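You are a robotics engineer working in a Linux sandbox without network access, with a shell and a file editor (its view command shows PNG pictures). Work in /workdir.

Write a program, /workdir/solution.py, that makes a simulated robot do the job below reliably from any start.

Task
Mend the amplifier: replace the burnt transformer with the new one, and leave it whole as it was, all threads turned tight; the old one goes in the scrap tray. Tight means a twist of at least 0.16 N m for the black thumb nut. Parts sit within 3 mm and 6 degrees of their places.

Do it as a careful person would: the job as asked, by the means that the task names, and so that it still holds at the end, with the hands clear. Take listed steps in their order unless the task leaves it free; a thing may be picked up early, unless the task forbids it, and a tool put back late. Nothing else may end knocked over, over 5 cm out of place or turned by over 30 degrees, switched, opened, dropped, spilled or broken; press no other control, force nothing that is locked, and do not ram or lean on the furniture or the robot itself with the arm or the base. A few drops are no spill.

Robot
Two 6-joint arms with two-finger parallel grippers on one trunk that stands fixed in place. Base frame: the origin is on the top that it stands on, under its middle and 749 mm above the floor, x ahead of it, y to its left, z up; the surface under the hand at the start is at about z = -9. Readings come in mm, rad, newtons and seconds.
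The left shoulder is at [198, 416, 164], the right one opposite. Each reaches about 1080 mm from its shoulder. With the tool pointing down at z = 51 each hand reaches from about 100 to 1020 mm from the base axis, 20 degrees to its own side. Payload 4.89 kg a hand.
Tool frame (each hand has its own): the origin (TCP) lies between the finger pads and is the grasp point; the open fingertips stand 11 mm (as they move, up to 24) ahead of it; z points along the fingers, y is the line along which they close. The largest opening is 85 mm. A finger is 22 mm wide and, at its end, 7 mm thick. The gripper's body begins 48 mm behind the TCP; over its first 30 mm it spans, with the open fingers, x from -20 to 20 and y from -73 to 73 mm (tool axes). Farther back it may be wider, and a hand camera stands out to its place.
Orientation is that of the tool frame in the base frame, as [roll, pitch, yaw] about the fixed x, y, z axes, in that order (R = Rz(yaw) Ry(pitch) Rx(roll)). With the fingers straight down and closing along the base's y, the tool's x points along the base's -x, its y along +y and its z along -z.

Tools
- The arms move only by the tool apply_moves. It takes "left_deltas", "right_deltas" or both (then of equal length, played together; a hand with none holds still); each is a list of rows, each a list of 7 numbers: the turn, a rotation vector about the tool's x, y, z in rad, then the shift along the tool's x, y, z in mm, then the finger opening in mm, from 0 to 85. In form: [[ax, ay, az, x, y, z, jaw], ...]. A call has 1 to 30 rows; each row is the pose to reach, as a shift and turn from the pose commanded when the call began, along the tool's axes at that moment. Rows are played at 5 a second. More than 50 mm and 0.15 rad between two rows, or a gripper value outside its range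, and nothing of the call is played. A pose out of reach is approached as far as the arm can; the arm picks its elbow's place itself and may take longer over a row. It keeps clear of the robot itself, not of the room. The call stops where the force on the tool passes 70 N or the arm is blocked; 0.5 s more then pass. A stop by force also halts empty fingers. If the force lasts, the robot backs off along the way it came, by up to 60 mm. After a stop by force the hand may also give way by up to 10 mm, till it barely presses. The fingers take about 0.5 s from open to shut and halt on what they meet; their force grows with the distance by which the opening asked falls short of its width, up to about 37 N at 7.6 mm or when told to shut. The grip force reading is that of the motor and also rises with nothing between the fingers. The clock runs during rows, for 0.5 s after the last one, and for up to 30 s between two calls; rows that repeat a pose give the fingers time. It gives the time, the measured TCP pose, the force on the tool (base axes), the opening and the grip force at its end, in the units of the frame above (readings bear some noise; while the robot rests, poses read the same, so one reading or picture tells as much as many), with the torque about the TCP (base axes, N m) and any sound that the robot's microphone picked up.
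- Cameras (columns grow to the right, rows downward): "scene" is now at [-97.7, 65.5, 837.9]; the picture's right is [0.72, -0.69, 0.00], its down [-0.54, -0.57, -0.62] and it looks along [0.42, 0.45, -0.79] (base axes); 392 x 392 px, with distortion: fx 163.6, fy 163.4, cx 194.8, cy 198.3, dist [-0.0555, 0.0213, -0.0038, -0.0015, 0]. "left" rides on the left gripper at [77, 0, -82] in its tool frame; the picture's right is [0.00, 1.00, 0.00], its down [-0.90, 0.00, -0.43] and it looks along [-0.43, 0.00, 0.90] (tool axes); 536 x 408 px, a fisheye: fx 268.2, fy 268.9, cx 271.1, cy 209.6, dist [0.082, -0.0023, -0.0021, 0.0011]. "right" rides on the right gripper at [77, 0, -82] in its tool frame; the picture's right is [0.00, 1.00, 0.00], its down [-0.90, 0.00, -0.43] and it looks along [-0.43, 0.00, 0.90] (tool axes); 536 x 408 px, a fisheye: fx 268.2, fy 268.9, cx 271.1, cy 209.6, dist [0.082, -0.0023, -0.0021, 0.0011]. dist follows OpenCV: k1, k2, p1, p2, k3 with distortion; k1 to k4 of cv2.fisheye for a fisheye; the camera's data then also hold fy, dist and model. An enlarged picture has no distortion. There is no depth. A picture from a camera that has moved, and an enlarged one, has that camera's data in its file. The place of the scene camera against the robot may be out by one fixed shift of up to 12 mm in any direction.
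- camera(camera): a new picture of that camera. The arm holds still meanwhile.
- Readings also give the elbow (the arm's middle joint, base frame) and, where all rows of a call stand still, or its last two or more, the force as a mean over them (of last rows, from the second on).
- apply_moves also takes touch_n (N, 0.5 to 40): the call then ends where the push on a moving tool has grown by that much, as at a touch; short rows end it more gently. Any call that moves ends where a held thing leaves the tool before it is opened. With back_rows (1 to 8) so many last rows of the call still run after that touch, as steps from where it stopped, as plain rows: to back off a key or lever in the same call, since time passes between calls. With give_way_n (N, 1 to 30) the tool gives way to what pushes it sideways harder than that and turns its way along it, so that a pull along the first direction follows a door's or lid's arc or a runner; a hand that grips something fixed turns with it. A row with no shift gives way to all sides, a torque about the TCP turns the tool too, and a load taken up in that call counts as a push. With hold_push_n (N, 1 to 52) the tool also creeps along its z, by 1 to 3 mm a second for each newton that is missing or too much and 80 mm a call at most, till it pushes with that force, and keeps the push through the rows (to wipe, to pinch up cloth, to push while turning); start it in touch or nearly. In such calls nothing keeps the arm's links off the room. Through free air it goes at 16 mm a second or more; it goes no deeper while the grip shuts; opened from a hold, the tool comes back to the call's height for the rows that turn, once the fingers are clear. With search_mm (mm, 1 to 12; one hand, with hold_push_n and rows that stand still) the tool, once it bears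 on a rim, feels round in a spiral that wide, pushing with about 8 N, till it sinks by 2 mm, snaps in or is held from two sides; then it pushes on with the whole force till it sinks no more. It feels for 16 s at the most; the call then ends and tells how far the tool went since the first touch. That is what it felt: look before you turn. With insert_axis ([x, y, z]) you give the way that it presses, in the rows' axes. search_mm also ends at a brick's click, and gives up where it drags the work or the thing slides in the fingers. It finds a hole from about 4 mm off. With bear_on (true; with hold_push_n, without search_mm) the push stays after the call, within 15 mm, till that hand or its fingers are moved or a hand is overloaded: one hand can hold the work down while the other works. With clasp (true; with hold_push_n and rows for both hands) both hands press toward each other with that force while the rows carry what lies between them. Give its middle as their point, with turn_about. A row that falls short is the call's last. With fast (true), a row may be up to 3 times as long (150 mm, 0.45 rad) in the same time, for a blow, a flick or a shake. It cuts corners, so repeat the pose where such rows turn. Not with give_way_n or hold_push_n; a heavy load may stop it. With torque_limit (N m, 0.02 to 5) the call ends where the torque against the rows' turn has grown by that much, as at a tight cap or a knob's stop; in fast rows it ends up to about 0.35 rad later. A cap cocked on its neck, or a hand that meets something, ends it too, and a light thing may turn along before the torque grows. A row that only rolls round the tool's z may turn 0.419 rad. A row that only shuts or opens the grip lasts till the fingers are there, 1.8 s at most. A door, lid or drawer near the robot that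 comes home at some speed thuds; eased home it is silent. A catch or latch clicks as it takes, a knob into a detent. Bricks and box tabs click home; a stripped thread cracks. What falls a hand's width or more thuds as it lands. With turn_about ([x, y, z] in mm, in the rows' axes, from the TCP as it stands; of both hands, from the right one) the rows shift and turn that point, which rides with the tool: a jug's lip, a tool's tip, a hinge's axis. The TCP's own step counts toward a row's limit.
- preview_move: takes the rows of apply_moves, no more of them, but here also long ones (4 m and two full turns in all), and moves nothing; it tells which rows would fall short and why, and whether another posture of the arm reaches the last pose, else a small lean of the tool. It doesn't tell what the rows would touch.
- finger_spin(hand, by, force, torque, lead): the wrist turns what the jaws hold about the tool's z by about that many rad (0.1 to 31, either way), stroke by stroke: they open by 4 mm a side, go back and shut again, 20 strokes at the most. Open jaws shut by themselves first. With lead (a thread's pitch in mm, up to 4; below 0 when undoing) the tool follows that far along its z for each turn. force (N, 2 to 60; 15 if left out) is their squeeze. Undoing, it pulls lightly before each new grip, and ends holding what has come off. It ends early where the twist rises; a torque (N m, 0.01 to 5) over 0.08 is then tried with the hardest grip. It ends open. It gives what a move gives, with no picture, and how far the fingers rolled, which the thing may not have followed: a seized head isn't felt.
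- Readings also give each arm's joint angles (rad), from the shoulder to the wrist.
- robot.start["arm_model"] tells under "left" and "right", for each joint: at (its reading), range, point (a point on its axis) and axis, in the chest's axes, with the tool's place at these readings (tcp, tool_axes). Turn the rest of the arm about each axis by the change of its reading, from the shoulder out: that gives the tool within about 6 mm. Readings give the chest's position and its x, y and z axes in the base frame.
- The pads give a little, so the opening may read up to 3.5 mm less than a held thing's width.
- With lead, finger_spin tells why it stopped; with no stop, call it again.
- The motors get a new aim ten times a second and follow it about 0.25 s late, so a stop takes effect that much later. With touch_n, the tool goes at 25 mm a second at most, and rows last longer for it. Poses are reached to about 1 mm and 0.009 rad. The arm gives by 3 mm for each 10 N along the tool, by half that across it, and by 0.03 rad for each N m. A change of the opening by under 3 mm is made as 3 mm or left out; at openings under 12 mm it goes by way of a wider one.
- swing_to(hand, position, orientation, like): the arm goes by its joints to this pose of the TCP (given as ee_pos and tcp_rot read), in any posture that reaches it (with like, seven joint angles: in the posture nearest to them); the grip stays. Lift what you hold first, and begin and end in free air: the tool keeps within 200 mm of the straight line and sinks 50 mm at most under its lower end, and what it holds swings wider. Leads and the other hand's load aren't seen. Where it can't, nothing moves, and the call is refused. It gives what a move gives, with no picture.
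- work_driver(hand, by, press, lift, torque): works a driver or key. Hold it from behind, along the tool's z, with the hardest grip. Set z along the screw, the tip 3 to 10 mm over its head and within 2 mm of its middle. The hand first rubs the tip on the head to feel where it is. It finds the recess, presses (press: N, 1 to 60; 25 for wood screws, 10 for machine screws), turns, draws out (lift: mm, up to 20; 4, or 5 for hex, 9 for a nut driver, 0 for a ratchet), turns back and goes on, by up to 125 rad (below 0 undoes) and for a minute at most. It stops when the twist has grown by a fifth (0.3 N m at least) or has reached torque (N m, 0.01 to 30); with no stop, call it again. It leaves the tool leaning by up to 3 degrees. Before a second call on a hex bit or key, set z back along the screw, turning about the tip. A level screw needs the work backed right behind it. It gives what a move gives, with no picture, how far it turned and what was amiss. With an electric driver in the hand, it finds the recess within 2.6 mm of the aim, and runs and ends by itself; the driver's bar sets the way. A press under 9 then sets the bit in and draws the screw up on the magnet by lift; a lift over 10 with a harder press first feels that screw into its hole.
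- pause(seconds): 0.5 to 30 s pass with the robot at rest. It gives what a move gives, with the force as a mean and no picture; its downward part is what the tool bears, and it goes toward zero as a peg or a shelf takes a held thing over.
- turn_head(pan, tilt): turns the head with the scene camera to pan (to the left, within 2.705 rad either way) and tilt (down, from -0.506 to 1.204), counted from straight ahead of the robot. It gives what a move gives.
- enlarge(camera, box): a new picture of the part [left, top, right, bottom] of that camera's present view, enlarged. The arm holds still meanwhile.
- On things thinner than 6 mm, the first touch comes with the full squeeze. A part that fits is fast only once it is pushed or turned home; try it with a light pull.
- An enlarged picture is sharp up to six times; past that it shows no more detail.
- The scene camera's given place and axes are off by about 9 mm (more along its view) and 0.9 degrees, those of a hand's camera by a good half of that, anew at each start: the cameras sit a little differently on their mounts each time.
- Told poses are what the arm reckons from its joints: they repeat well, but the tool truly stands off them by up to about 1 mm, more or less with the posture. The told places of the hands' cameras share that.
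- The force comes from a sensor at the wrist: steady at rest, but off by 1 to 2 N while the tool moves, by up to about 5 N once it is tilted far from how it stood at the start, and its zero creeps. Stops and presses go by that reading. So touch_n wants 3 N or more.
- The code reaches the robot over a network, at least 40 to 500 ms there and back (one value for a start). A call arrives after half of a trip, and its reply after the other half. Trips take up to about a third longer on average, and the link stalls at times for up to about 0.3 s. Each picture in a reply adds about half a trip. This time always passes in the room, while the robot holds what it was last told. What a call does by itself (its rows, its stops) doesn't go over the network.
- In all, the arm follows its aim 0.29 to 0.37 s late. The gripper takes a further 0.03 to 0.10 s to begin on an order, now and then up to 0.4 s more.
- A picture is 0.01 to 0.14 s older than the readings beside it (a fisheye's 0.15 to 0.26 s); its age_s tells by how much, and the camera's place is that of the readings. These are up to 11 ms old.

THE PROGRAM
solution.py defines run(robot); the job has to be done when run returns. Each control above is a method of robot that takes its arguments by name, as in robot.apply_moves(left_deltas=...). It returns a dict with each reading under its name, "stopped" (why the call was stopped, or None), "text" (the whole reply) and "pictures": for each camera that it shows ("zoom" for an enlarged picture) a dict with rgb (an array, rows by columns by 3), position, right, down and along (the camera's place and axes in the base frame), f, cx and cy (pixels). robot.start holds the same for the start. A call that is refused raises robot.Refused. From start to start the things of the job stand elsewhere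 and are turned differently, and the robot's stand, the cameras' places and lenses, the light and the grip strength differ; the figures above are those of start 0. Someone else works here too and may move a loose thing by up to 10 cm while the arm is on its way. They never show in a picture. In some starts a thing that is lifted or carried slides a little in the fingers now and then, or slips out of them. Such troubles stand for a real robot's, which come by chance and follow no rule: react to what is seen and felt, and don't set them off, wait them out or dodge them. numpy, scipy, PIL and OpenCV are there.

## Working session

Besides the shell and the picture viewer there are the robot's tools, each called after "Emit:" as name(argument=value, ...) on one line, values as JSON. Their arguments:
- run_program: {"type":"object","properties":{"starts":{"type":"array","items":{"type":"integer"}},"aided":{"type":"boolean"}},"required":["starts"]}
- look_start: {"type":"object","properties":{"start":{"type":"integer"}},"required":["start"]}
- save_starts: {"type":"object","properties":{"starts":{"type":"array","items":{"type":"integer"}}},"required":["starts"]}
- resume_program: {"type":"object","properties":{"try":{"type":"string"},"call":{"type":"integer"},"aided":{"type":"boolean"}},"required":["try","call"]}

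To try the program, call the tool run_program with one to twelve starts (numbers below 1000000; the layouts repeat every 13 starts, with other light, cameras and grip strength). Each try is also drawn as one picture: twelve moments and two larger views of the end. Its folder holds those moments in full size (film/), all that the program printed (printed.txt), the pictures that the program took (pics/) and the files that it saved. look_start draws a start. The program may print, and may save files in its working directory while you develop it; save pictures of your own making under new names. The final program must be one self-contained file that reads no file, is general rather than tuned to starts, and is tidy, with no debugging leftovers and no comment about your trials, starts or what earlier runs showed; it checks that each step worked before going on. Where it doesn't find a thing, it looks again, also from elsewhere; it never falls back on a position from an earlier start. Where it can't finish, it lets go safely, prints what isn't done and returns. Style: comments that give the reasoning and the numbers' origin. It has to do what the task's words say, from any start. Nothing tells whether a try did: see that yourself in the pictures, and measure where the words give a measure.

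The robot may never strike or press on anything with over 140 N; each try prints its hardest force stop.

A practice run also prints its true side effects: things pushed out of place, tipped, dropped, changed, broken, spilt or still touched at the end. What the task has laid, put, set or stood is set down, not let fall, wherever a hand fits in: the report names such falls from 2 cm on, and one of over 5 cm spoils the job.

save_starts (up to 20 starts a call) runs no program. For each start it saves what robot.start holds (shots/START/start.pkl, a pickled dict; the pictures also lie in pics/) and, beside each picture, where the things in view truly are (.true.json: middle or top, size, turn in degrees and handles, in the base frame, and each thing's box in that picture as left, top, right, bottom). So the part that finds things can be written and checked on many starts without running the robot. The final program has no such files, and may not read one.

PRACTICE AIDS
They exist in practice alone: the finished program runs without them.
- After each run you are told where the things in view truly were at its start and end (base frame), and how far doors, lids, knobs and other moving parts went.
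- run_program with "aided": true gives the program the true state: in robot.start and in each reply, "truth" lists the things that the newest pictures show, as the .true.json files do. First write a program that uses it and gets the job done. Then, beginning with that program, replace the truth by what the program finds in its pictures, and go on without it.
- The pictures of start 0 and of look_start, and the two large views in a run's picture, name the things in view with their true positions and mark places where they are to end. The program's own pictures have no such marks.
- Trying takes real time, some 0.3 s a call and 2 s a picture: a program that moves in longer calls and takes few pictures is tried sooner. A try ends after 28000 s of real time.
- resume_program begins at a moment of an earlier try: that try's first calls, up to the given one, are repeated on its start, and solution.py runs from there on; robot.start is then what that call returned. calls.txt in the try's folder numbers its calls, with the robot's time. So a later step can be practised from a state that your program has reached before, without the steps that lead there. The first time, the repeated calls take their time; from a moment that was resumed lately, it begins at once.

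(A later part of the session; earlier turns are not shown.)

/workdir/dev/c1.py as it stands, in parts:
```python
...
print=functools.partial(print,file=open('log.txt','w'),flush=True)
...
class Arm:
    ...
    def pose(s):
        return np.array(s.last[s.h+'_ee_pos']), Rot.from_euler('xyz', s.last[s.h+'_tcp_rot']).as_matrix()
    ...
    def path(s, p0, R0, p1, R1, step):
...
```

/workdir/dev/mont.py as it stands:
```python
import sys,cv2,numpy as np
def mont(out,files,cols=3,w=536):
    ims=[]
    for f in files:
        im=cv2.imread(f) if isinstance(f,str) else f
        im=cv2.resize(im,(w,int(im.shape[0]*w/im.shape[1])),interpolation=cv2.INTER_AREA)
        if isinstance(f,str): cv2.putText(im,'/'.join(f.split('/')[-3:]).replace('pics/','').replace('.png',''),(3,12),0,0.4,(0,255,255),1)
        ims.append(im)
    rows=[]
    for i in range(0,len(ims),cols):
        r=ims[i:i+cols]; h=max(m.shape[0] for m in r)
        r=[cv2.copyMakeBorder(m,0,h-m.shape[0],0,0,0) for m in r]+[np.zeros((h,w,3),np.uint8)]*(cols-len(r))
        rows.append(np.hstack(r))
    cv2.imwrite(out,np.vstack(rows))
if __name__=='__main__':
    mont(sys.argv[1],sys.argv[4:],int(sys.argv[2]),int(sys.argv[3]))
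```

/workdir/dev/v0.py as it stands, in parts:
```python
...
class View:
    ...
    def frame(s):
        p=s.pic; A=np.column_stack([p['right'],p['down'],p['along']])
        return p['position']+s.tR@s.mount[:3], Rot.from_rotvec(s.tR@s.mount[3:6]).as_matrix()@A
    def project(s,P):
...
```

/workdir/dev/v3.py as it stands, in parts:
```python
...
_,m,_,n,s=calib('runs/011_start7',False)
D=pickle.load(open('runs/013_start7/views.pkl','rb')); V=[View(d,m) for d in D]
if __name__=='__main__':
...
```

View /tmp/a.png

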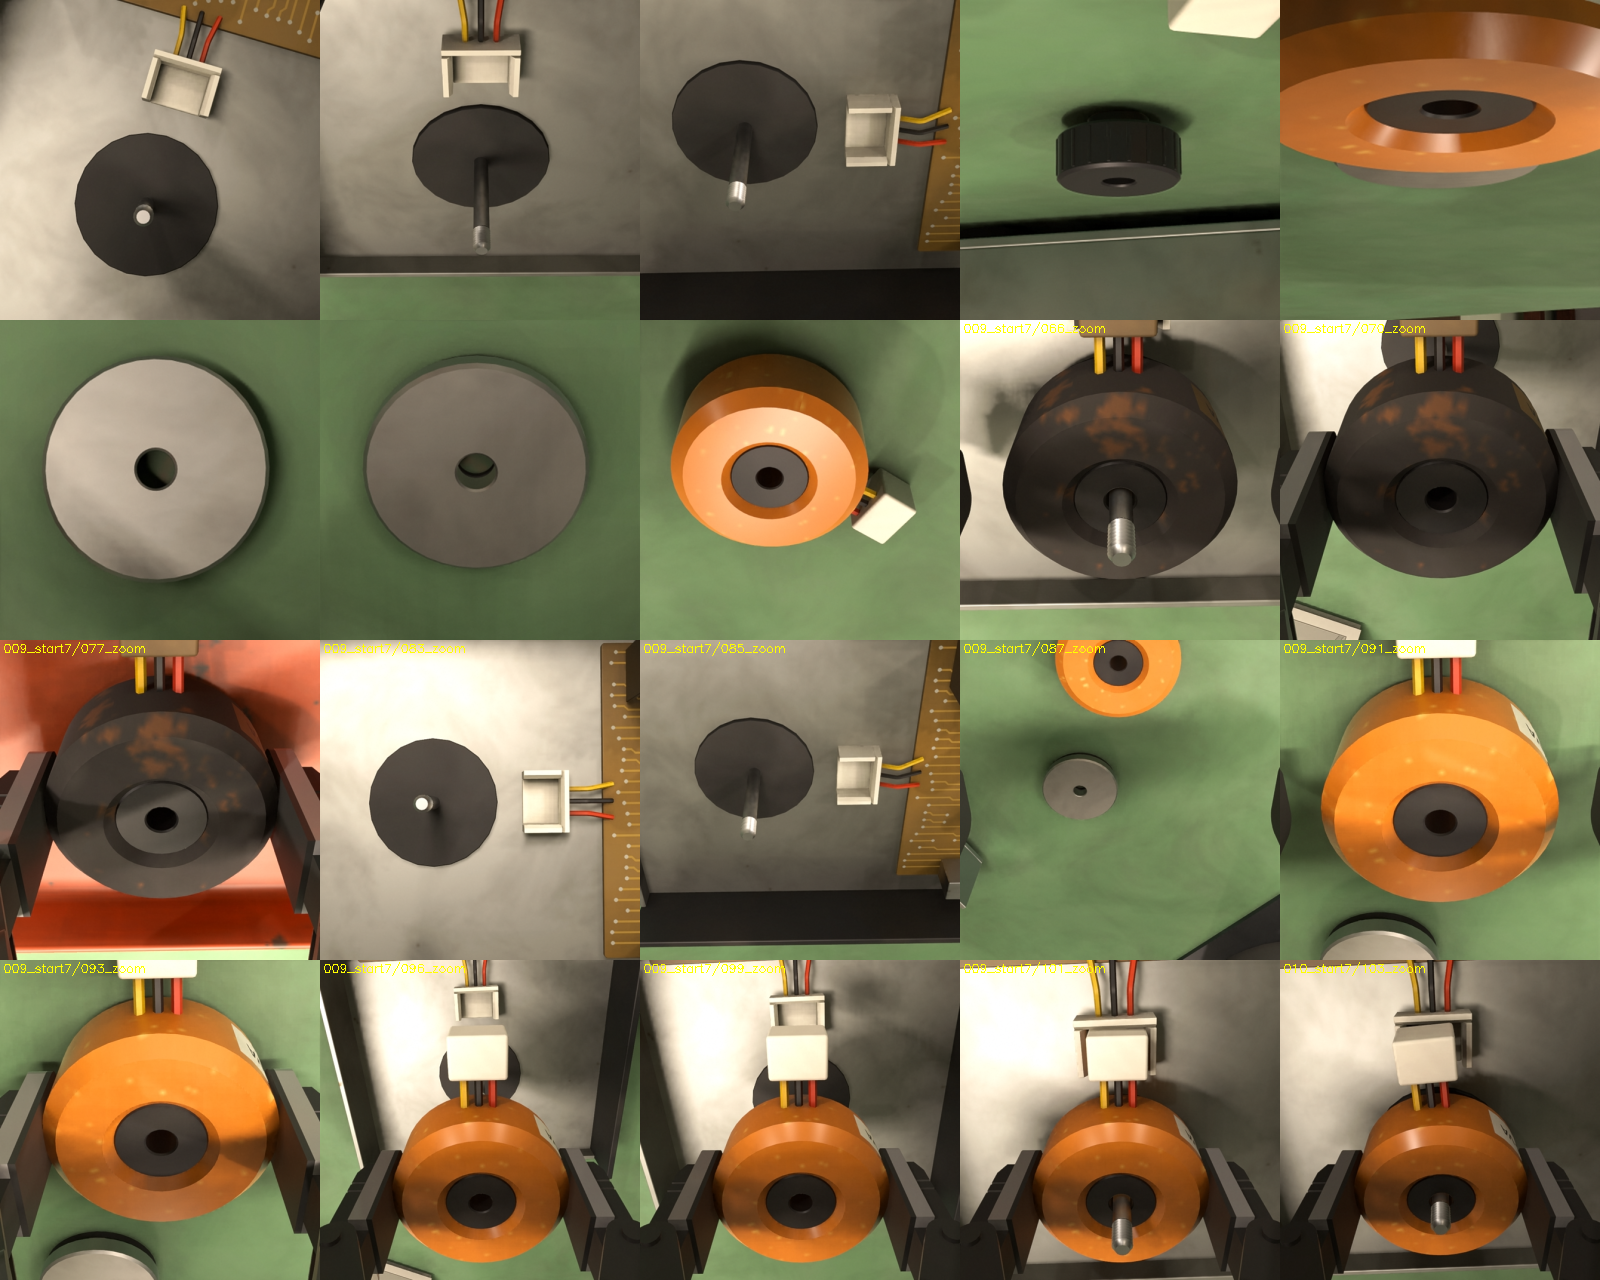

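```bash
cd /workdir && cat > src/1_geometry.py <<'E'
"""Mend the amplifier: swap its burnt transformer for the new one.

The transformer sits on a stud, under a clamp disc and a thumb nut, with its plug
in a socket. The left hand takes nut and disc off and parks them on the bench, sets
the burnt transformer down in the scrap tray, and builds the stack up again with the
new one. Things are found by fitting their edges to the hand camera's pictures, anew
before each grip and each setting down, since they may have been moved or have slid.

Lengths are in mm and angles in rad, in the base frame unless something else is said.
"""
import cv2
import numpy as np
from scipy.optimize import least_squares
from scipy.spatial.transform import Rotation

# ---------------------------------------------------------------- geometry

UP = np.array([0.0, 0.0, 1.0])
FLAT = np.array([1.0, 1.0, 0.0])


def norm(v):
    return np.linalg.norm(v, axis=-1)


def unit(v):
    return v / (norm(v)[..., None] + 1e-12)


def heading(angle):
    return np.stack([np.cos(angle), np.sin(angle), 0.0 * angle], axis=-1)


def bearing(v):
    return np.arctan2(v[1], v[0])


def wrap(angle):
    return (angle + np.pi) % (2 * np.pi) - np.pi


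def turn(vector):
    return Rotation.from_rotvec(vector).as_matrix()


def down(yaw, lean=0.0):
    """Fingers down, the camera facing along `yaw`, the wrist leaning that way by `lean`."""
    return turn(yaw * UP) @ turn([0, np.pi + lean, 0])


class Pose:
    """A place and a set of axes."""

    def __init__(self, p, R=None):
        self.p = np.array(p, float)
        self.R = np.eye(3) if R is None else R

    def __mul__(self, other):
        return Pose(self.p + self.R @ other.p, self.R @ other.R)

    def __add__(self, shift):
        return Pose(self.p + shift, self.R)

    def inverse(self):
        return Pose(-self.p @ self.R, self.R.T)

    def outward(self, points):
        return points @ self.R.T + self.p

    def inward(self, points):
        return (points - self.p) @ self.R

    def at_height(self, z):
        return Pose(self.p * FLAT + z * UP, self.R)

    @property
    def axis(self):
        return self.R[:, 2]

    @property
    def yaw(self):
        return bearing(self.R[:, 0])

    @property
    def tilt(self):
        return np.arccos(np.clip(self.R[2, 2], -1, 1))


class Shape:
    """A thing as rings and drums round its z axis, boxes and lines.

    Rings (radius, z) and lines (from, to) are edges that show in a picture. Drums
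    (radius, foot, top) and boxes (corner, corner) hide what lies behind them, and
    walls are the drums whose sides show as an outline.
    """

    def __init__(self, rings=(), lines=(), walls=(), drums=(), boxes=()):
        self.rings = np.reshape(rings, (-1, 2)).astype(float)
        self.lines = np.reshape(lines, (-1, 2, 3)).astype(float)
        self.walls = np.reshape(walls, (-1, 3)).astype(float)
        self.drums = np.reshape(drums, (-1, 3)).astype(float)
        self.boxes = np.reshape(boxes, (-1, 2, 3)).astype(float)

    def __add__(self, other):
        return Shape(**{key: np.concatenate([value, vars(other)[key]])
                        for key, value in vars(self).items()})

    def raised(self, z):
        return Shape(self.rings + [0, z], self.lines + z * UP, self.walls + [0, z, z],
                     self.drums + [0, z, z], self.boxes + z * UP)

    def edges(self, eye, spacing):
        """Points along the edges that can be seen from `eye`, and their directions."""
        points, ways = [], []
        for radius, z in self.rings:
            angles = np.linspace(0, 2 * np.pi, int(2 * np.pi * (radius + 4) / spacing), False)
            points.append(radius * heading(angles) + z * UP)
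            ways.append(heading(angles + np.pi / 2))
        lines = list(self.lines)
        for radius, foot, top in self.walls:
            if norm(eye[:2]) > radius + 0.15 * abs(eye[2]):
                for side in (-1, 1):
                    rim = radius * heading(bearing(eye) + side * np.arccos(radius / norm(eye[:2])))
                    lines.append((rim + foot * UP, rim + top * UP))
        for start, end in lines:
            count = int(1.5 * norm(end - start) / spacing) + 1
            points.append(start + np.outer((np.arange(count) + 1) / (count + 1), end - start))
            ways.append(np.tile(unit(end - start), (count, 1)))
        points, ways = np.concatenate(points), np.concatenate(ways)
        seen = ~self.hides(points, eye, -0.1)
        return points[seen], ways[seen]

    def hides(self, points, eye, margin):
        """Which points lie behind the shape, grown by `margin`, as seen from `eye`."""
        rays = eye - points + 1e-9
        hidden = np.zeros(len(points), bool)
        nearest = -(points * rays)[:, :2].sum(1) / (rays[:, :2] ** 2).sum(1)
        for radius, foot, top in np.concatenate([self.walls, self.drums]):
            ends = (np.array([[foot - margin], [top + margin]]) - points[:, 2]) / rays[:, 2]
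            enter, leave = np.maximum(ends.min(0), 0), np.minimum(ends.max(0), 1)
            closest = points + np.clip(nearest, enter, leave)[:, None] * rays
            # An edge that lies within one of the thing's own drums is that of a recess.
            recess = (margin < 0) & (enter == 0) & (norm(points[:, :2]) < radius + margin)
            hidden |= (enter < leave) & (norm(closest[:, :2]) < radius + margin) & ~recess
        for low, high in self.boxes:
            ends = (np.array([low - margin, high + margin])[:, None] - points) / rays
            hidden |= np.maximum(ends.min(0).max(1), 0) < np.minimum(ends.max(0).min(1), 1)
        return hidden


def outline(*corners):
    return list(zip(corners, corners[1:]))


# The parts at scale 1, as triangulated from close pictures: z counts from a part's foot
# and x points to the plug. They share one scale, which is measured at each start.
NUT = Shape(rings=[(12.4, 13.5), (3.4, 13.5), (12.6, 4.9), (7.5, 0), (3.4, 0)],
            walls=[(12.7, 4.9, 13.5)], drums=[(7.5, 0, 4.9)])
DISC = Shape(rings=[(20.4, 8.7), (3.6, 8.7), (21.2, 3.7), (3.6, 0)],
             walls=[(21.2, 3.7, 7.9)], drums=[(19, 0, 3.7)])
COIL = Shape(rings=[(24.1, 27.1), (28, 23.2), (28, 3.8), (13.45, 27.1), (10.9, 25.5), (3.8, 25.5)],
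             walls=[(28, 3.8, 23.2)], drums=[(24.1, 0, 27.1)])
PLUG = Shape(lines=outline((36, -8.3, 18), (50, -8.3, 18), (50, 8.3, 18), (36, 8.3, 18), (36, -8.3, 18)),
             boxes=[((36, -8.3, 1), (50, 8.3, 18))])
SOCKET = Shape(lines=outline((35.9, -12.15, 7.7), (53.6, -12.15, 7.7), (53.6, 12.15, 7.7), (35.9, 12.15, 7.7)))
PAD = Shape(rings=[(25.8, 0)])


def fingertip(opening):
    """How far the fingertips stand ahead of the TCP: they swing forward as they shut."""
    return float(np.interp(opening, [0, 27, 45, 60, 73, 85], [24, 23.3, 21, 18, 15, 11]))


def gripper_shape(opening):
    """Pads, finger links and palm in the tool frame, for what they hide from the camera."""
    inner, tip = opening / 2, fingertip(opening)
    boxes = [((-38, -45, -120), (38, 45, -55))]
    for x, y, z in ((11, (inner, inner + 9), (tip - 40, tip)),
                    (12, (inner, inner + 16), (tip - 45, tip - 15)),
                    (20, (max(inner - 5, 0), inner + 32), (-80, tip - 38))):
        boxes += [((-x, y[0], z[0]), (x, y[1], z[1])), ((-x, -y[1], z[0]), (x, -y[0], z[1]))]
    return Shape(boxes=boxes)


class Body:
    """A shape of some scale at some pose, and how well a picture agreed with that."""

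    def __init__(self, shape, pose, scale=1.0, score=0.0):
        self.shape, self.pose, self.scale, self.score = shape, pose, scale, score

    def outward(self, points):
        return self.pose.outward(np.asarray(points) * self.scale)

    def inward(self, points):
        return self.pose.inward(points) / self.scale

    def hides(self, points, eye, margin):
        return self.shape.hides(self.inward(points), self.inward(eye), margin)


E
cat > src/2_vision.py <<'E'
# ---------------------------------------------------------------- vision

CAMERA = Pose([77, 0, -82], np.array([[0, -0.903, -0.43], [1, 0, 0], [0, -0.43, 0.903]]))


def sample(image, pixels):
    grid = np.asarray(pixels, np.float32)
    if grid.ndim == 2:
        return sample(image, grid[:, None])[:, 0]
    return cv2.remap(image, grid, None, cv2.INTER_LINEAR, borderMode=cv2.BORDER_REPLICATE)


def edge_field(image):
    """Each pixel's edge normal as a complex number of twice its angle and of size 0 to 1.

    Doubling the angle makes light-on-dark and dark-on-light alike, which the shiny
    disc needs. The size saturates at a change of about 1 % a pixel, just over the grain,
    so that the faint edges of the black parts count as much as bright ones.
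    """
    slope = (cv2.Sobel(image, -1, 1, 0) + 1j * cv2.Sobel(image, -1, 0, 1)) / 8
    return ((slope ** 2).mean(2) / ((abs(slope) ** 2).mean(2) + 0.01 ** 2)).astype(np.complex64)


def level_grid(middle, half, step):
    """A level square of points round `middle`: rows go along y and columns along x."""
    offsets = step * np.arange(-round(half / step), round(half / step) + 1)
    x, y = np.meshgrid(offsets, offsets)
    return np.dstack([x, y, 0 * x]) + middle


class View:
    """One picture of the hand camera.

    `mount` is shared by all views: the shift and turn, in the tool frame, by which the
    camera sits off its told place. `blockers` are the hand and what it holds.
    """

    def __init__(self, picture, tool, mount, blockers):
        self.picture, self.tool, self.mount, self.blockers = picture, tool, mount, blockers
        # In logarithms an edge is as strong in shade as in light; the 20 damps dark grain.
        self.image = cv2.GaussianBlur(np.log(picture["rgb"].astype(np.float32) + 20), (0, 0), 0.8)
        self.field = edge_field(self.image)

    @property
    def eye(self):
        return self.picture["position"] + self.tool.R @ self.mount[:3]

    def project(self, points):
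        lens = self.picture
        axes = np.column_stack([lens["right"], lens["down"], lens["along"]])
        rays = (points - self.eye) @ (turn(self.tool.R @ self.mount[3:]) @ axes)
        if lens.get("model") == "fisheye":
            angle = np.arctan2(norm(rays[..., :2]), rays[..., 2])
            radius = angle * np.polyval([*lens["dist"][::-1], 1], np.minimum(angle, 1.4) ** 2)
            plane = unit(rays[..., :2]) * radius[..., None]
        else:
            plane = rays[..., :2] / np.maximum(rays[..., 2:], 1)
        return plane * [lens["f"], lens.get("fy", lens["f"])] + [lens["cx"], lens["cy"]]

    def shows(self, points):
        """Which points lie within the picture and not behind the hand."""
        pixels = self.project(points)
        seen = ((pixels > 3) & (pixels < np.array(self.field.shape[::-1]) - 4)).all(1)
        # Till the mount is measured, the hand may show up to 8 mm off its reckoned outline.
        for body in self.blockers:
            seen &= ~body.hides(points, self.eye, 1.5 if self.mount.any() else 8)
        return seen

    def shown(self, grid):
        """The same for a grid of points; every fourth one is enough to tell."""
        sparse = grid[::4, ::4]
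        seen = self.shows(sparse.reshape(-1, 3)).reshape(sparse.shape[:2])
        return np.kron(seen, np.ones((4, 4), bool))[:len(grid), :len(grid)]

    def plan(self, grid):
        """The picture redrawn on a level grid, as if seen from straight above."""
        pixels_a_step = norm(grid[0, 1] - grid[0, 0]) * self.picture["f"] / (self.eye - grid[0, 0])[2]
        smooth = cv2.GaussianBlur(self.image, (0, 0), 0.5 * min(pixels_a_step, 8))
        return sample(smooth, self.project(grid))

    def edges(self, body, others=()):
        """A body's edge points that this view shows: in its own frame, in pixels, and their normals."""
        local, ways = body.shape.edges(body.inward(self.eye), 1.5)
        points = body.outward(local)
        seen = self.shows(points)
        for other in others:
            if other is not body:
                seen &= ~other.hides(points, self.eye, 0.3)
        pixels = self.project(points)
        along = unit(self.project(body.outward(local + 0.1 * ways)) - pixels)
        return local[seen], pixels[seen], (along[:, ::-1] * [1, -1])[seen]

    def snap(self, pixels, normals, reach):
        """The strongest edge near each pixel along its normal, and a weight for how clear it is."""
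        steps = np.arange(-reach - 1, reach + 1.1, 0.5)
        profile = sample(self.image, pixels[:, None] + steps[:, None] * normals[:, None])
        slope, steps = norm(profile[:, 2:] - profile[:, :-2]), steps[2:-2]
        before, here, after = slope[:, :-2], slope[:, 1:-1], slope[:, 2:]
        peaks = np.where((here >= before) & (here > after), here, 0)
        best = np.arange(len(pixels)), np.argmax(np.sqrt(peaks) * np.exp(-(steps / reach) ** 2), 1)
        bend = np.minimum(before[best] - 2 * here[best] + after[best], -1e-6)
        offset = steps[best[1]] + 0.25 * np.clip((before[best] - after[best]) / bend, -1, 1)
        return pixels + offset[:, None] * normals, peaks[best] ** 2 / (peaks[best] ** 2 + 0.04 ** 2)

    def agreement(self, body, others=()):
        """1 where the picture has all of a body's edges, about 0 where it has only chance ones."""
        _, pixels, normals = self.edges(body, others)
        column, row = np.round(pixels).astype(int).T
        votes = (self.field[row, column] * (normals[:, 0] - 1j * normals[:, 1]) ** 2).real
        return votes.sum() / (len(votes) + 15)      # a handful of points proves nothing


def guesses(view, bodies, half, step, count):
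    """The places within `half` of the given bodies at which one of them best fits the picture.

    The bodies are one thing in several postures or sizes. Each of its edge points votes
    through the picture as redrawn at that point's height, so perspective is allowed for.
    """
    middle = bodies[0].pose.p * FLAT
    size, rim = 2 * round(half / step) + 1, round(70 / step)
    levels, found = {}, []
    for body in bodies:
        local, ways = body.shape.edges(body.inward(view.eye), 3.0)
        points, ways = body.outward(local), ways @ body.pose.R.T
        rays = points - view.eye
        ways = unit((ways - rays * (ways[:, 2] / rays[:, 2])[:, None])[:, :2])
        votes = np.zeros((size, size), np.complex64)
        for point, way in zip(points, ways):
            level = round(point[2] / step)
            if level not in levels:
                grid = level_grid(middle + level * step * UP, (size // 2 + rim) * step, step)
                levels[level] = edge_field(view.plan(grid)) * view.shown(grid)
            column, row = np.round((point - middle)[:2] / step).astype(int) + rim
            votes -= levels[level][row:row + size, column:column + size] * complex(way[0], -way[1]) ** 2
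        votes = votes.real / len(points)
        for _ in range(count):
            _, score, _, cell = cv2.minMaxLoc(votes)
            cv2.circle(votes, cell, round(10 / step), -1.0, -1)
            shift = step * (np.array([*cell, size // 2]) - size // 2)
            found.append(Body(body.shape, body.pose + shift, body.scale, score))
    return sorted(found, key=lambda body: -body.score)


def best_yaw(view, body):
    """The body turned about its own axis to where its straight edges fit the picture best."""
    straight = Shape(lines=body.shape.lines, drums=[*body.shape.drums, *body.shape.walls],
                     boxes=body.shape.boxes)
    poses = [body.pose * Pose([0, 0, 0], turn(angle * UP)) for angle in np.radians(np.arange(0, 360, 1.5))]
    best = max(poses, key=lambda pose: view.agreement(Body(straight, pose, body.scale)))
    return Body(body.shape, best, body.scale)


def fit(bodies, views, slack, rescale=0.0, remount=False, reaches=(2.5, 1.2, 0.6, 0.5)):
    """Shift and turn the bodies till their edges lie on those of the pictures.

    `slack` tells how far each may be off along and about its own axes, `rescale` the same
    for their common scale. With `remount` the camera's mount is fitted too. Edges are
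    sought within each of `reaches` in turn.
    """
    mount, count = views[0].mount, 6 * len(bodies)
    spread = np.r_[np.broadcast_to(slack, (len(bodies), 6)).ravel(), rescale,
                   np.repeat([5.0, 0.01], 3) * remount]
    free = spread > 0

    def placed(x):
        change = np.zeros(len(spread))
        change[free] = x * spread[free]
        if remount:
            mount[:] = change[-6:]
        return [Body(body.shape, body.pose * Pose(step[:3], turn(step[3:])), body.scale * (1 + change[count]))
                for body, step in zip(bodies, change[:count].reshape(-1, 6))]

    def misfit(x):
        moved = placed(x)
        gaps = [((view.project(moved[index].outward(local)) - pixels) * normals).sum(1) * weight
                for view, index, local, pixels, normals, weight in matches]
        return np.concatenate([x, *gaps])

    x = np.r_[np.zeros(count + 1), mount][free] / spread[free]
    for reach in reaches:
        now, matches = placed(x), []
        for view in views:
            for index, body in enumerate(now):
                local, pixels, normals = view.edges(body, now)
                if len(local):
                    pixels_a_mm = view.picture["f"] / norm(view.eye - body.pose.p)
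                    pixels, weight = view.snap(pixels, normals, max(2, round(reach * pixels_a_mm)))
                    matches.append((view, index, local, pixels, normals, weight))
        x = least_squares(misfit, x, loss="soft_l1", f_scale=0.5, max_nfev=15).x
    now = placed(x)
    for body in now:
        body.score = np.mean([view.agreement(body, now) for view in views])
    return now


E
cat > dev/t.py <<'E'
import pickle, glob, sys, time
sys.path.insert(0,'/workdir/dev')
from mont import mont
exec(''.join(open(f).read() for f in sorted(glob.glob('/workdir/src/[1-9]*.py'))))
np.set_printoptions(precision=2, suppress=True, linewidth=200)
RUNS=sorted(glob.glob('/workdir/runs/01[12]_*'))
def load(run):
    D=pickle.load(open(run+'/views.pkl','rb')); m=np.zeros(6); V={}
    for d in D:
        if 'pic' in d:
            tool=Pose(d['p'],d['R']); V.setdefault(d['tag'],[]).append(View(d['pic'],tool,m,[Body(gripper_shape(d['jaw']),tool)])); T=d['truth']
    touch=[d['p'][2]-24 for d in D if d['tag']=='touch']
    return V,T,m,np.mean(touch) if touch else None
def draw(v,bodies,gamma=0.7,k=1):
    im=(255*(v.picture['rgb'][:,:,::-1]/255.)**gamma).astype(np.uint8); im=cv2.resize(im,None,fx=k,fy=k,interpolation=cv2.INTER_CUBIC)
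    for b,c in zip(bodies,[(0,255,255),(255,255,0),(255,0,255),(0,255,0)]*5):
        for u in v.edges(b,bodies)[1]: cv2.circle(im,tuple(np.round(((u+.5)*k-.5)*16).astype(int)),16,c,-1,cv2.LINE_AA,4)
    return im
E
cat > /tmp/t1.py <<'E'
from t import *
STACK=Shape(rings=[(28,23.2),(20.8,35.4),(12.5,49.8)])
NEWC=Shape(rings=[(28,23.2),(10.9,25.5)])
for run in RUNS:
    V,T,m,zt=load(run); t=T['new transformer']; cn=np.array(t['centre'])-11*heading(np.radians(t['yaw'])); cs=np.array(T['black thumb nut']['centre']); out=run[-7:]; t0=time.time()
    for sh,z,c in ((STACK,5,cs),(NEWC,-5,cn)):
        out+=' ||'
        for v in V['survey']:
            G=guesses(v,[Body(sh,Pose(v.eye*FLAT+z*UP),s) for s in (0.94,1,1.06,1.12)],380,1.5,4)
            ok=[g.score for g in G if norm((g.pose.p-c)[:2])<25]; bad=[g.score for g in G if norm((g.pose.p-c)[:2])>=25]
            out+=' %.2f/%.2f'%(max(ok+[0]),max(bad))
    print(out,'%.1fs'%(time.time()-t0))
E
cd dev && PYTHONPATH=. python3 /tmp/t1.py
```

```text
Traceback (most recent call last):
  File "/tmp/t1.py", line 1, in <module>
    from t import *
  File "/workdir/dev/t.py", line 3, in <module>
    from mont import mont
  File "/workdir/dev/mont.py", line 1, in <module>
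    import sys,cv2,numpy as np
ModuleNotFoundError: No module named 'cv2'
```

```bash
cd /workdir && echo $PYTHONPATH && cat > py <<'E'
#!/bin/bash
cd /workdir; PYTHONPATH=/workdir/dev:$PYTHONPATH exec python3 "$@"
E
chmod +x py && ./py /tmp/t1.py
```

```text
_start2 || 0.92/0.46 0.87/0.76 0.52/0.79 || 0.00/0.79 0.95/0.79 0.96/0.53 4.9s
_start7 || 0.56/0.63 0.00/0.82 0.55/0.76 || 0.91/0.54 0.94/0.50 0.96/0.52 4.8s
start10 || 0.64/0.70 0.53/0.81 0.51/0.74 || 0.94/0.59 0.95/0.45 0.96/0.58 4.8s
start11 || 0.97/0.76 0.69/0.86 0.00/0.79 || 0.94/0.95 0.97/0.60 0.94/0.50 4.9s
start12 || 0.70/0.80 0.61/0.83 0.00/0.71 || 0.96/0.64 0.96/0.56 0.90/0.48 4.9s
start13 || 0.96/0.44 0.83/0.73 0.00/0.84 || 0.00/0.91 0.94/0.78 0.97/0.53 4.9s
start14 || 0.58/0.59 0.00/0.35 0.52/0.61 || 0.92/0.60 0.32/0.43 0.75/0.55 5.0sTraceback (most recent call last):
  File "/tmp/t1.py", line 11, in <module>
    out+=' %.2f/%.2f'%(max(ok+[0]),max(bad))
                                   ~~~^^^^^
ValueError: max() iterable argument is empty
```

```bash
cd /workdir && cat > dev/cal.py <<'E'
from t import *
def calibrate(run, verbose=True, use=(0,1,2,4,5,7)):
    V,T,m,zt=load(run); S=[V['stack'][i] for i in use]; cs=np.array(T['black thumb nut']['centre']); t0=time.time()
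    LOW=COIL+PLUG+SOCKET+DISC.raised(27.1); ALL=LOW+NUT.raised(36.5)
    ROUND=COIL+DISC.raised(27.1)+NUT.raised(36.5)
    G=guesses(S[0],[Body(ROUND,Pose(cs*FLAT+[7,-9,5]),s) for s in np.arange(0.88,1.2,0.03)],30,0.7,1)[0]
    b,=fit([G],S[:1],[3,3,0,0,0,0],0.05); b=best_yaw(S[0],Body(ALL,b.pose,b.scale)); b,=fit([b],S[:1],[3,3,0,0,0,.05],0.05)
    out='%s %.2f s %.3f yaw %.1f (%.0f)'%(run[-7:],b.score,b.scale,np.degrees(b.pose.yaw),T['amplifier chassis']['yaw'])
    top=np.array([0,0,36.]); pix=[]; sc=[]
    for v in S:
        d=b.outward(top)-v.eye
        g=guesses(v,[Body(ALL,b.pose+k*d,b.scale) for k in np.arange(-.09,.1,.03)],25,0.7,1)[0]
        g,=fit([g],[v],[5,5,5,.02,.02,.03]); sc.append(g.score)
        pix.append(v.project(g.outward(np.array([[0,0,50.],[40,0,10],[-20,25,25],[-20,-25,25]]))))
    def r(x):
        m[:]=x[:6]; B=Body(ALL,b.pose*Pose(x[6:9],turn(x[9]*UP)),b.scale+x[10])
        return np.r_[np.concatenate([(v.project(B.outward(np.array([[0,0,50.],[40,0,10],[-20,25,25],[-20,-25,25]])))-p).ravel() for v,p in zip(S,pix)]),x[:3]/5,x[3:6]/.01]
    x=least_squares(r,np.zeros(11),x_scale='jac').x; r(x); B=Body(LOW,b.pose*Pose(x[6:9],turn(x[9]*UP)),b.scale+x[10])
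    B,N=fit([B,Body(NUT,B.pose+36.5*B.scale*UP,B.scale)],S,[[3,3,3,0,0,.05],[3,3,3,0,0,0]],0.03,True)
    if verbose: print(out,np.array(sc),'| m',m[:3],np.degrees(m[3:]),'s %.3f (%.3f)'%(B.scale,T['amplifier chassis']['size'][0]/231),'yaw %.1f'%np.degrees(B.pose.yaw),'nut',B.inward(N.pose.p),'top-touch %.2f'%(N.pose.p[2]+13.5*B.scale-zt),'bench %.1f'%(B.pose.p[2]-9.6*B.scale-T['amplifier chassis']['foot_top_z'][0]),'%.2f %.2f %.1fs'%(B.score,N.score,time.time()-t0))
    return V,T,m,zt,B,N
if __name__=='__main__':
    ims=[]; C={}
    for i,run in enumerate(RUNS):
        V,T,m,zt,B,N=calibrate(run); C[run]=(m.copy(),B.pose.p,B.pose.R,N.pose.p,B.scale)
        if i in (1,6): ims+=[draw(V['stack'][k],[B,N]) for k in (0,2,7)]
    pickle.dump(C,open('/workdir/dev/cal.pkl','wb'))
    mont('/tmp/a.png',ims,3,536)
E
./py dev/cal.py
```

```text
Traceback (most recent call last):
  File "/workdir/dev/cal.py", line 25, in <module>
    V,T,m,zt,B,N=calibrate(run); C[run]=(m.copy(),B.pose.p,B.pose.R,N.pose.p,B.scale)
                 ~~~~~~~~~^^^^^
  File "/workdir/dev/cal.py", line 12, in calibrate
    g=guesses(v,[Body(ALL,b.pose+k*d,b.scale) for k in np.arange(-.09,.1,.03)],25,0.7,1)[0]
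      ~~~~~~~^^^^^^^^^^^^^^^^^^^^^^^^^^^^^^^^^^^^^^^^^^^^^^^^^^^^^^^^^^^^^^^^^^^^^^^^^^^
  File "<string>", line 334, in guesses
ValueError: operands could not be broadcast together with shapes (73,73) (0,73) (73,73) 
```

View /tmp/a.png

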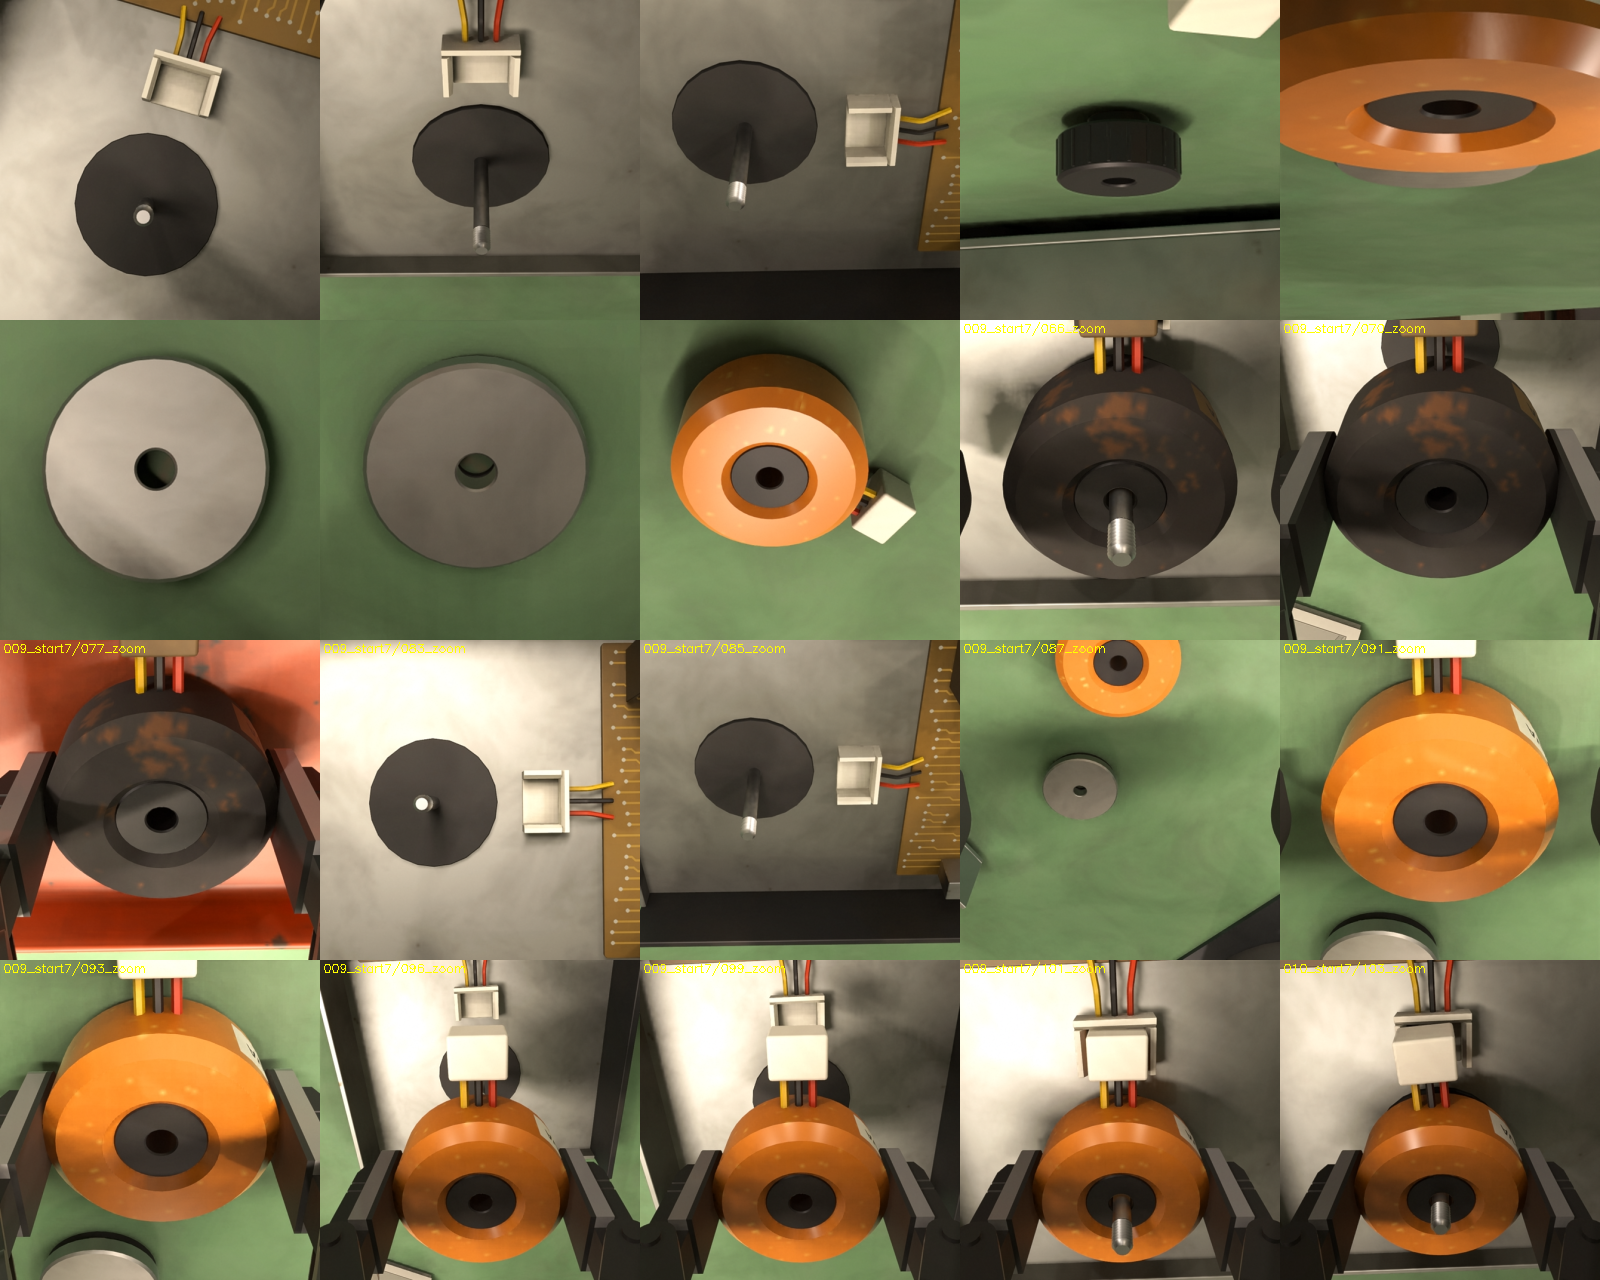

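```bash
cd /workdir && rm /tmp/a.png && python3 - <<'E'
f='src/2_vision.py'; s=open(f).read()
s=s.replace("""    size, rim = 2 * round(half / step) + 1, round(70 / step)
""","""    extent = max(norm(body.pose.p * FLAT - middle) + 75 * body.scale for body in bodies)
    size, rim = 2 * round(half / step) + 1, round(extent / step)
""")
open(f,'w').write(s)
E
./py dev/cal.py
```

```text
_start2 0.84 s 0.968 yaw -72.2 (-72) [0.84 0.83 0.8  0.77 0.7  0.76] | m [  2.07   4.03 -11.96] [ 0.21 -0.23 -0.31] s 0.999 (1.004) yaw -71.7 nut [ 0.01  0.01 35.33] top-touch 0.17 bench 0.9 0.76 0.80 10.5s
_start7 0.86 s 1.083 yaw 163.8 (163) [0.85 0.87 0.75 0.77 0.78 0.78] | m [-2.73  0.94 -2.89] [-0.33  0.23  0.48] s 1.075 (1.078) yaw 163.3 nut [ 0.    0.02 36.9 ] top-touch 0.19 bench 0.2 0.77 0.82 12.7s
start10 0.78 s 1.046 yaw -96.5 (-96) [0.8  0.8  0.79 0.79 0.73 0.78] | m [-3.29  3.78 -3.62] [-0.16  0.09 -0.41] s 1.054 (1.052) yaw -96.1 nut [-0.06 -0.03 36.71] top-touch 0.73 bench -0.0 0.72 0.82 12.0s
start11 0.81 s 0.977 yaw -36.3 (-36) [0.77 0.82 0.79 0.75 0.68 0.72] | m [-7.11  1.52 -2.62] [-0.11  0.4   0.13] s 0.970 (0.970) yaw -36.3 nut [ 0.02 -0.02 35.49] top-touch 0.40 bench 0.6 0.74 0.79 10.4s
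start12 0.74 s 0.955 yaw -96.4 (-96) [0.75 0.78 0.76 0.77 0.71 0.77] | m [ 2.43 -0.86 -3.97] [ 0.31  0.86 -0.14] s 0.992 (0.987) yaw -96.3 nut [ 0.1  -0.04 36.46] top-touch -0.38 bench -0.8 0.70 0.78 10.0s
start13 0.82 s 1.003 yaw -123.6 (-123) [0.82 0.83 0.79 0.79 0.75 0.77] | m [-3.65  1.88  4.13] [ 0.58 -0.2  -0.03] s 0.999 (1.000) yaw -122.9 nut [-0.05  0.05 35.98] top-touch 0.12 bench 0.0 0.75 0.80 10.8s
start14 0.79 s 0.981 yaw -116.2 (-116) [0.79 0.79 0.77 0.76 0.7  0.72] | m [-4.94  1.95  2.64] [ 0.    0.09 -0.02] s 0.959 (0.965) yaw -116.2 nut [-0.03 -0.   35.34] top-touch 0.36 bench 0.6 0.73 0.83 10.8s
_start3 0.72 s 1.047 yaw -83.9 (-84) [0.73 0.78 0.78 0.76 0.69 0.75] | m [ 2.94  4.99 -4.75] [-0.82  0.5   0.17] s 1.062 (1.065) yaw -84.7 nut [-0.01 -0.   36.63] top-touch -1.44 bench -1.2 0.70 0.79 11.4s
_start4 0.80 s 0.992 yaw -139.7 (-139) [0.8  0.83 0.77 0.76 0.73 0.73] | m [ 8.8   3.47 -7.05] [ 0.23 -0.26 -0.14] s 1.021 (1.017) yaw -139.4 nut [ 0.04 -0.02 35.31] top-touch -0.60 bench 0.0 0.75 0.82 10.8s
_start5 0.77 s 1.126 yaw -87.5 (-87) [0.77 0.76 0.83 0.74 0.66 0.75] | m [ 0.84  3.88 14.28] [ 0.21  0.35 -0.8 ] s 1.067 (1.069) yaw -87.1 nut [ 0.02 -0.02 35.81] top-touch -0.95 bench -1.2 0.71 0.81 11.9s
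_start6 0.81 s 0.983 yaw -145.0 (-145) [0.83 0.84 0.77 0.78 0.74 0.75] | m [ 1.16 -1.03 -7.84] [-0.37 -0.36 -0.39] s 1.022 (1.026) yaw -144.9 nut [ 0.02  0.03 35.75] top-touch -0.34 bench 0.2 0.74 0.80 10.7s
_start8 0.70 s 1.070 yaw -36.0 (-34) [0.7  0.7  0.78 0.75 0.67 0.73] | m [-2.05  2.15  3.66] [-0.3   0.23  0.27] s 1.059 (1.056) yaw -35.9 nut [ 0.01 -0.07 36.95] top-touch -0.79 bench -1.0 0.67 0.80 11.5s
_start9 0.79 s 0.982 yaw -137.3 (-138) [0.8  0.84 0.72 0.71 0.64 0.71] | m [ 0.42 -3.04  4.  ] [-0.48  0.3  -0.08] s 0.971 (0.970) yaw -137.8 nut [-0.12 -0.03 35.26] top-touch 0.92 bench 0.6 0.71 0.80 10.7s
```

View /tmp/a.png

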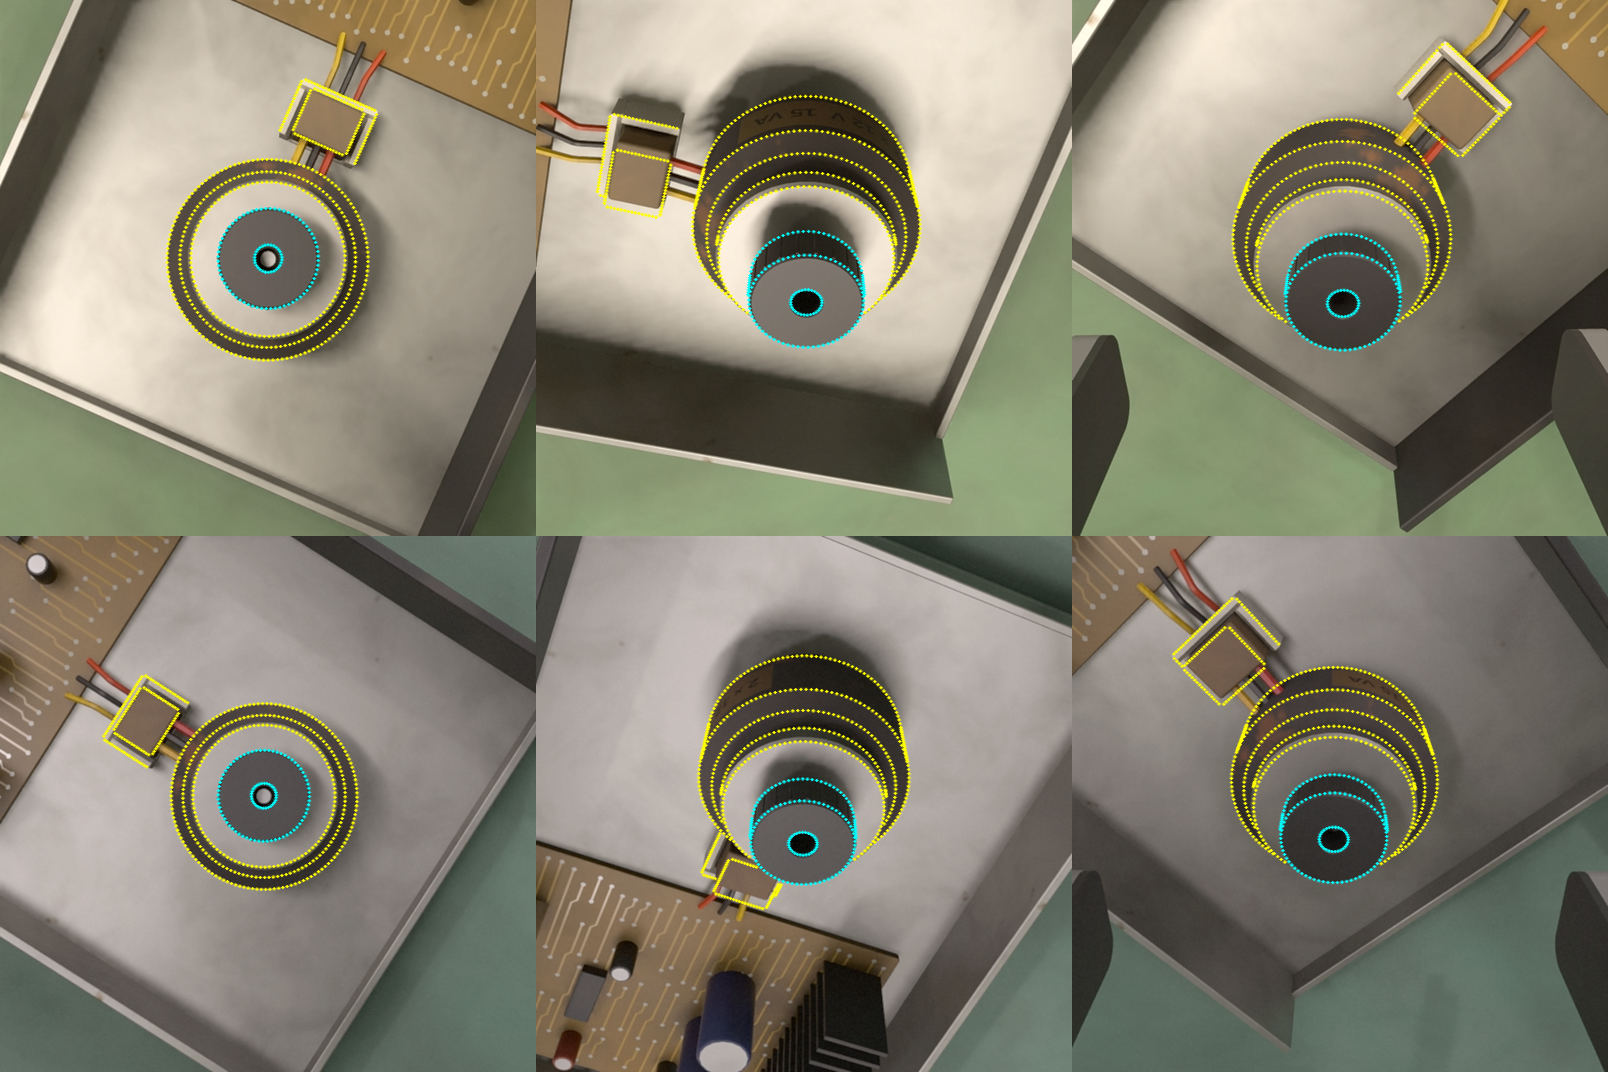

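```bash
cd /workdir && cat > /tmp/t2.py <<'E'
from t import *
from scipy.ndimage import maximum_filter
C=pickle.load(open('dev/cal.pkl','rb')); VB=[]; WB=[]
for run in RUNS:
    V,T,m,zt=load(run); mm,p,R,n,s=C[run]; m[:]=mm; B=Body(COIL+DISC.raised(27.1)+NUT.raised(36.5),Pose(p,R),s)
    VB+=[(v,B) for v in V['stack'][:-1]]; WB+=[(v,B) for v in V['over']+V['survey']+V['stack'][:-1]]
def section(name,VB,f,A,Z,n=12,top=8):
    a,z=np.meshgrid(A,Z); S=0; W=0
    for v,B in VB:
        for t in np.linspace(0,1,n):
            P=B.outward(f(a.ravel(),z.ravel(),t)); Q=B.outward(f(a.ravel(),z.ravel(),t+.001)); u=v.project(P); d=unit(v.project(Q)-u)[:,::-1]*[1,-1]
            ok=((u>3)&(u<np.array(v.field.shape[::-1])-4)).all(1)
            g=norm(sample(v.image,(u+.5*d).reshape(*a.shape,2))-sample(v.image,(u-.5*d).reshape(*a.shape,2))).ravel()
            S=S+np.sqrt(g)*ok; W=W+ok
    S=(S/(W+5)).reshape(a.shape); pk=(maximum_filter(S,5)==S); o=np.argsort(-S[pk])[:top]
    print(name,' '.join('(%.1f,%.1f:%.2f)'%x for x in zip(a[pk][o],z[pk][o],S[pk][o])))
    return cv2.cvtColor(cv2.resize(cv2.normalize(S[::-1],None,0,255,cv2.NORM_MINMAX).astype(np.uint8),(500,300)),cv2.COLOR_GRAY2BGR)
ims=[section('plug y',VB,lambda a,z,t:np.c_[0*a+39+9*t,a,z],np.arange(-15,15.01,.1),np.arange(-3,22,.2),4,10),
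section('plug x',VB,lambda a,z,t:np.c_[a,0*a-7+14*t,z],np.arange(32,57.01,.1),np.arange(-3,22,.2),4),
section('wires y',VB,lambda a,z,t:np.c_[0*a+30+5*t,a,z],np.arange(-10,10.01,.1),np.arange(0,25,.2),3),
section('ring',VB,lambda a,z,t:np.c_[a*np.cos(.5+5.3*t),a*np.sin(.5+5.3*t),z],np.arange(17,30.01,.1),np.arange(0,40,.2),8),
section('chassis y',WB,lambda a,z,t:np.c_[0*a-40+100*t,a,z],np.arange(-100,100.01,.5),np.arange(-12,55,1),5,10),
section('chassis x',WB,lambda a,z,t:np.c_[a,0*a-55+110*t,z],np.arange(-80,190.01,.5),np.arange(-12,55,1),5,10)]
mont('/tmp/a.png',ims,3,400)
E
./py /tmp/t2.py
```

```text
plug y (-10.3,8.4:0.56) (10.4,8.4:0.54) (-10.2,10.2:0.53) (-8.5,14.0:0.48) (8.5,14.0:0.46) (-12.2,7.8:0.43) (-9.1,5.6:0.40) (9.3,5.8:0.40) (-10.3,4.4:0.38) (12.2,7.6:0.36)
plug x (51.8,8.0:0.53) (36.9,14.4:0.52) (50.9,12.6:0.46) (50.4,13.8:0.46) (53.8,7.6:0.41) (35.7,9.8:0.39) (36.5,3.0:0.37) (36.6,2.2:0.37)
wires y (3.6,12.8:0.48) (3.2,12.0:0.46) (-3.6,12.6:0.46) (-3.1,11.6:0.45) (5.6,11.6:0.43) (-0.7,12.8:0.43) (1.3,11.6:0.42) (-3.8,9.8:0.41)
ring (21.2,34.8:0.53) (27.9,23.2:0.51) (20.6,36.2:0.44) (27.9,3.6:0.31) (29.2,9.8:0.30) (26.8,32.8:0.24) (22.8,39.8:0.23) (23.3,8.0:0.23)
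chassis y (-77.0,-2.0:0.54) (74.0,29.0:0.49) (-78.0,29.0:0.45) (78.0,25.0:0.44) (-80.5,30.0:0.43) (77.0,29.0:0.41) (-82.5,25.0:0.40) (74.5,-2.0:0.31) (-65.5,41.0:0.30) (76.5,-10.0:0.29)
chassis x (68.5,-1.0:0.49) (168.5,4.0:0.48) (-60.0,7.0:0.47) (163.0,5.0:0.46) (161.0,16.0:0.46) (165.5,9.0:0.46) (161.5,0.0:0.43) (-62.5,7.0:0.42) (152.5,29.0:0.42) (154.0,27.0:0.42)
```

```bash
cd /workdir && cat > /tmp/t3.py <<'E'
from t import *
C=pickle.load(open('dev/cal.pkl','rb')); ims=[cv2.imread('/tmp/a.png')]; row=[]
x,y=np.meshgrid(np.arange(-80,190,.45),np.arange(110,-110,-.45))
for z in (6,35):
    A=0
    for run in RUNS:
        V,T,m,zt=load(run); mm,p,R,n,s=C[run]; m[:]=mm; B=Body(COIL,Pose(p,R),s); v=V['over'][0]
        A=A+sample(v.picture['rgb'],v.project(B.outward(np.dstack([x,y,0*x+z])))).astype(float)/13
    im=(255*(A[:,:,::-1]/255)**.6).astype(np.uint8).copy()
    for gx in range(-60,190,20): cv2.putText(im,str(gx),(int((gx+80)/.45)-8,10),0,.33,(0,255,255)); cv2.line(im,(int((gx+80)/.45),12),(int((gx+80)/.45),22),(0,255,255))
    for gy in range(-100,110,20): cv2.putText(im,'-%d'%gy if 0 else str(gy),(0,int((110-gy)/.45)+3),0,.33,(0,255,255))
    row.append(im)
cv2.imwrite('/tmp/b.png',np.vstack([ims[0],np.hstack(row)]))
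E
./py /tmp/t3.py
```

```text
(no output)
```

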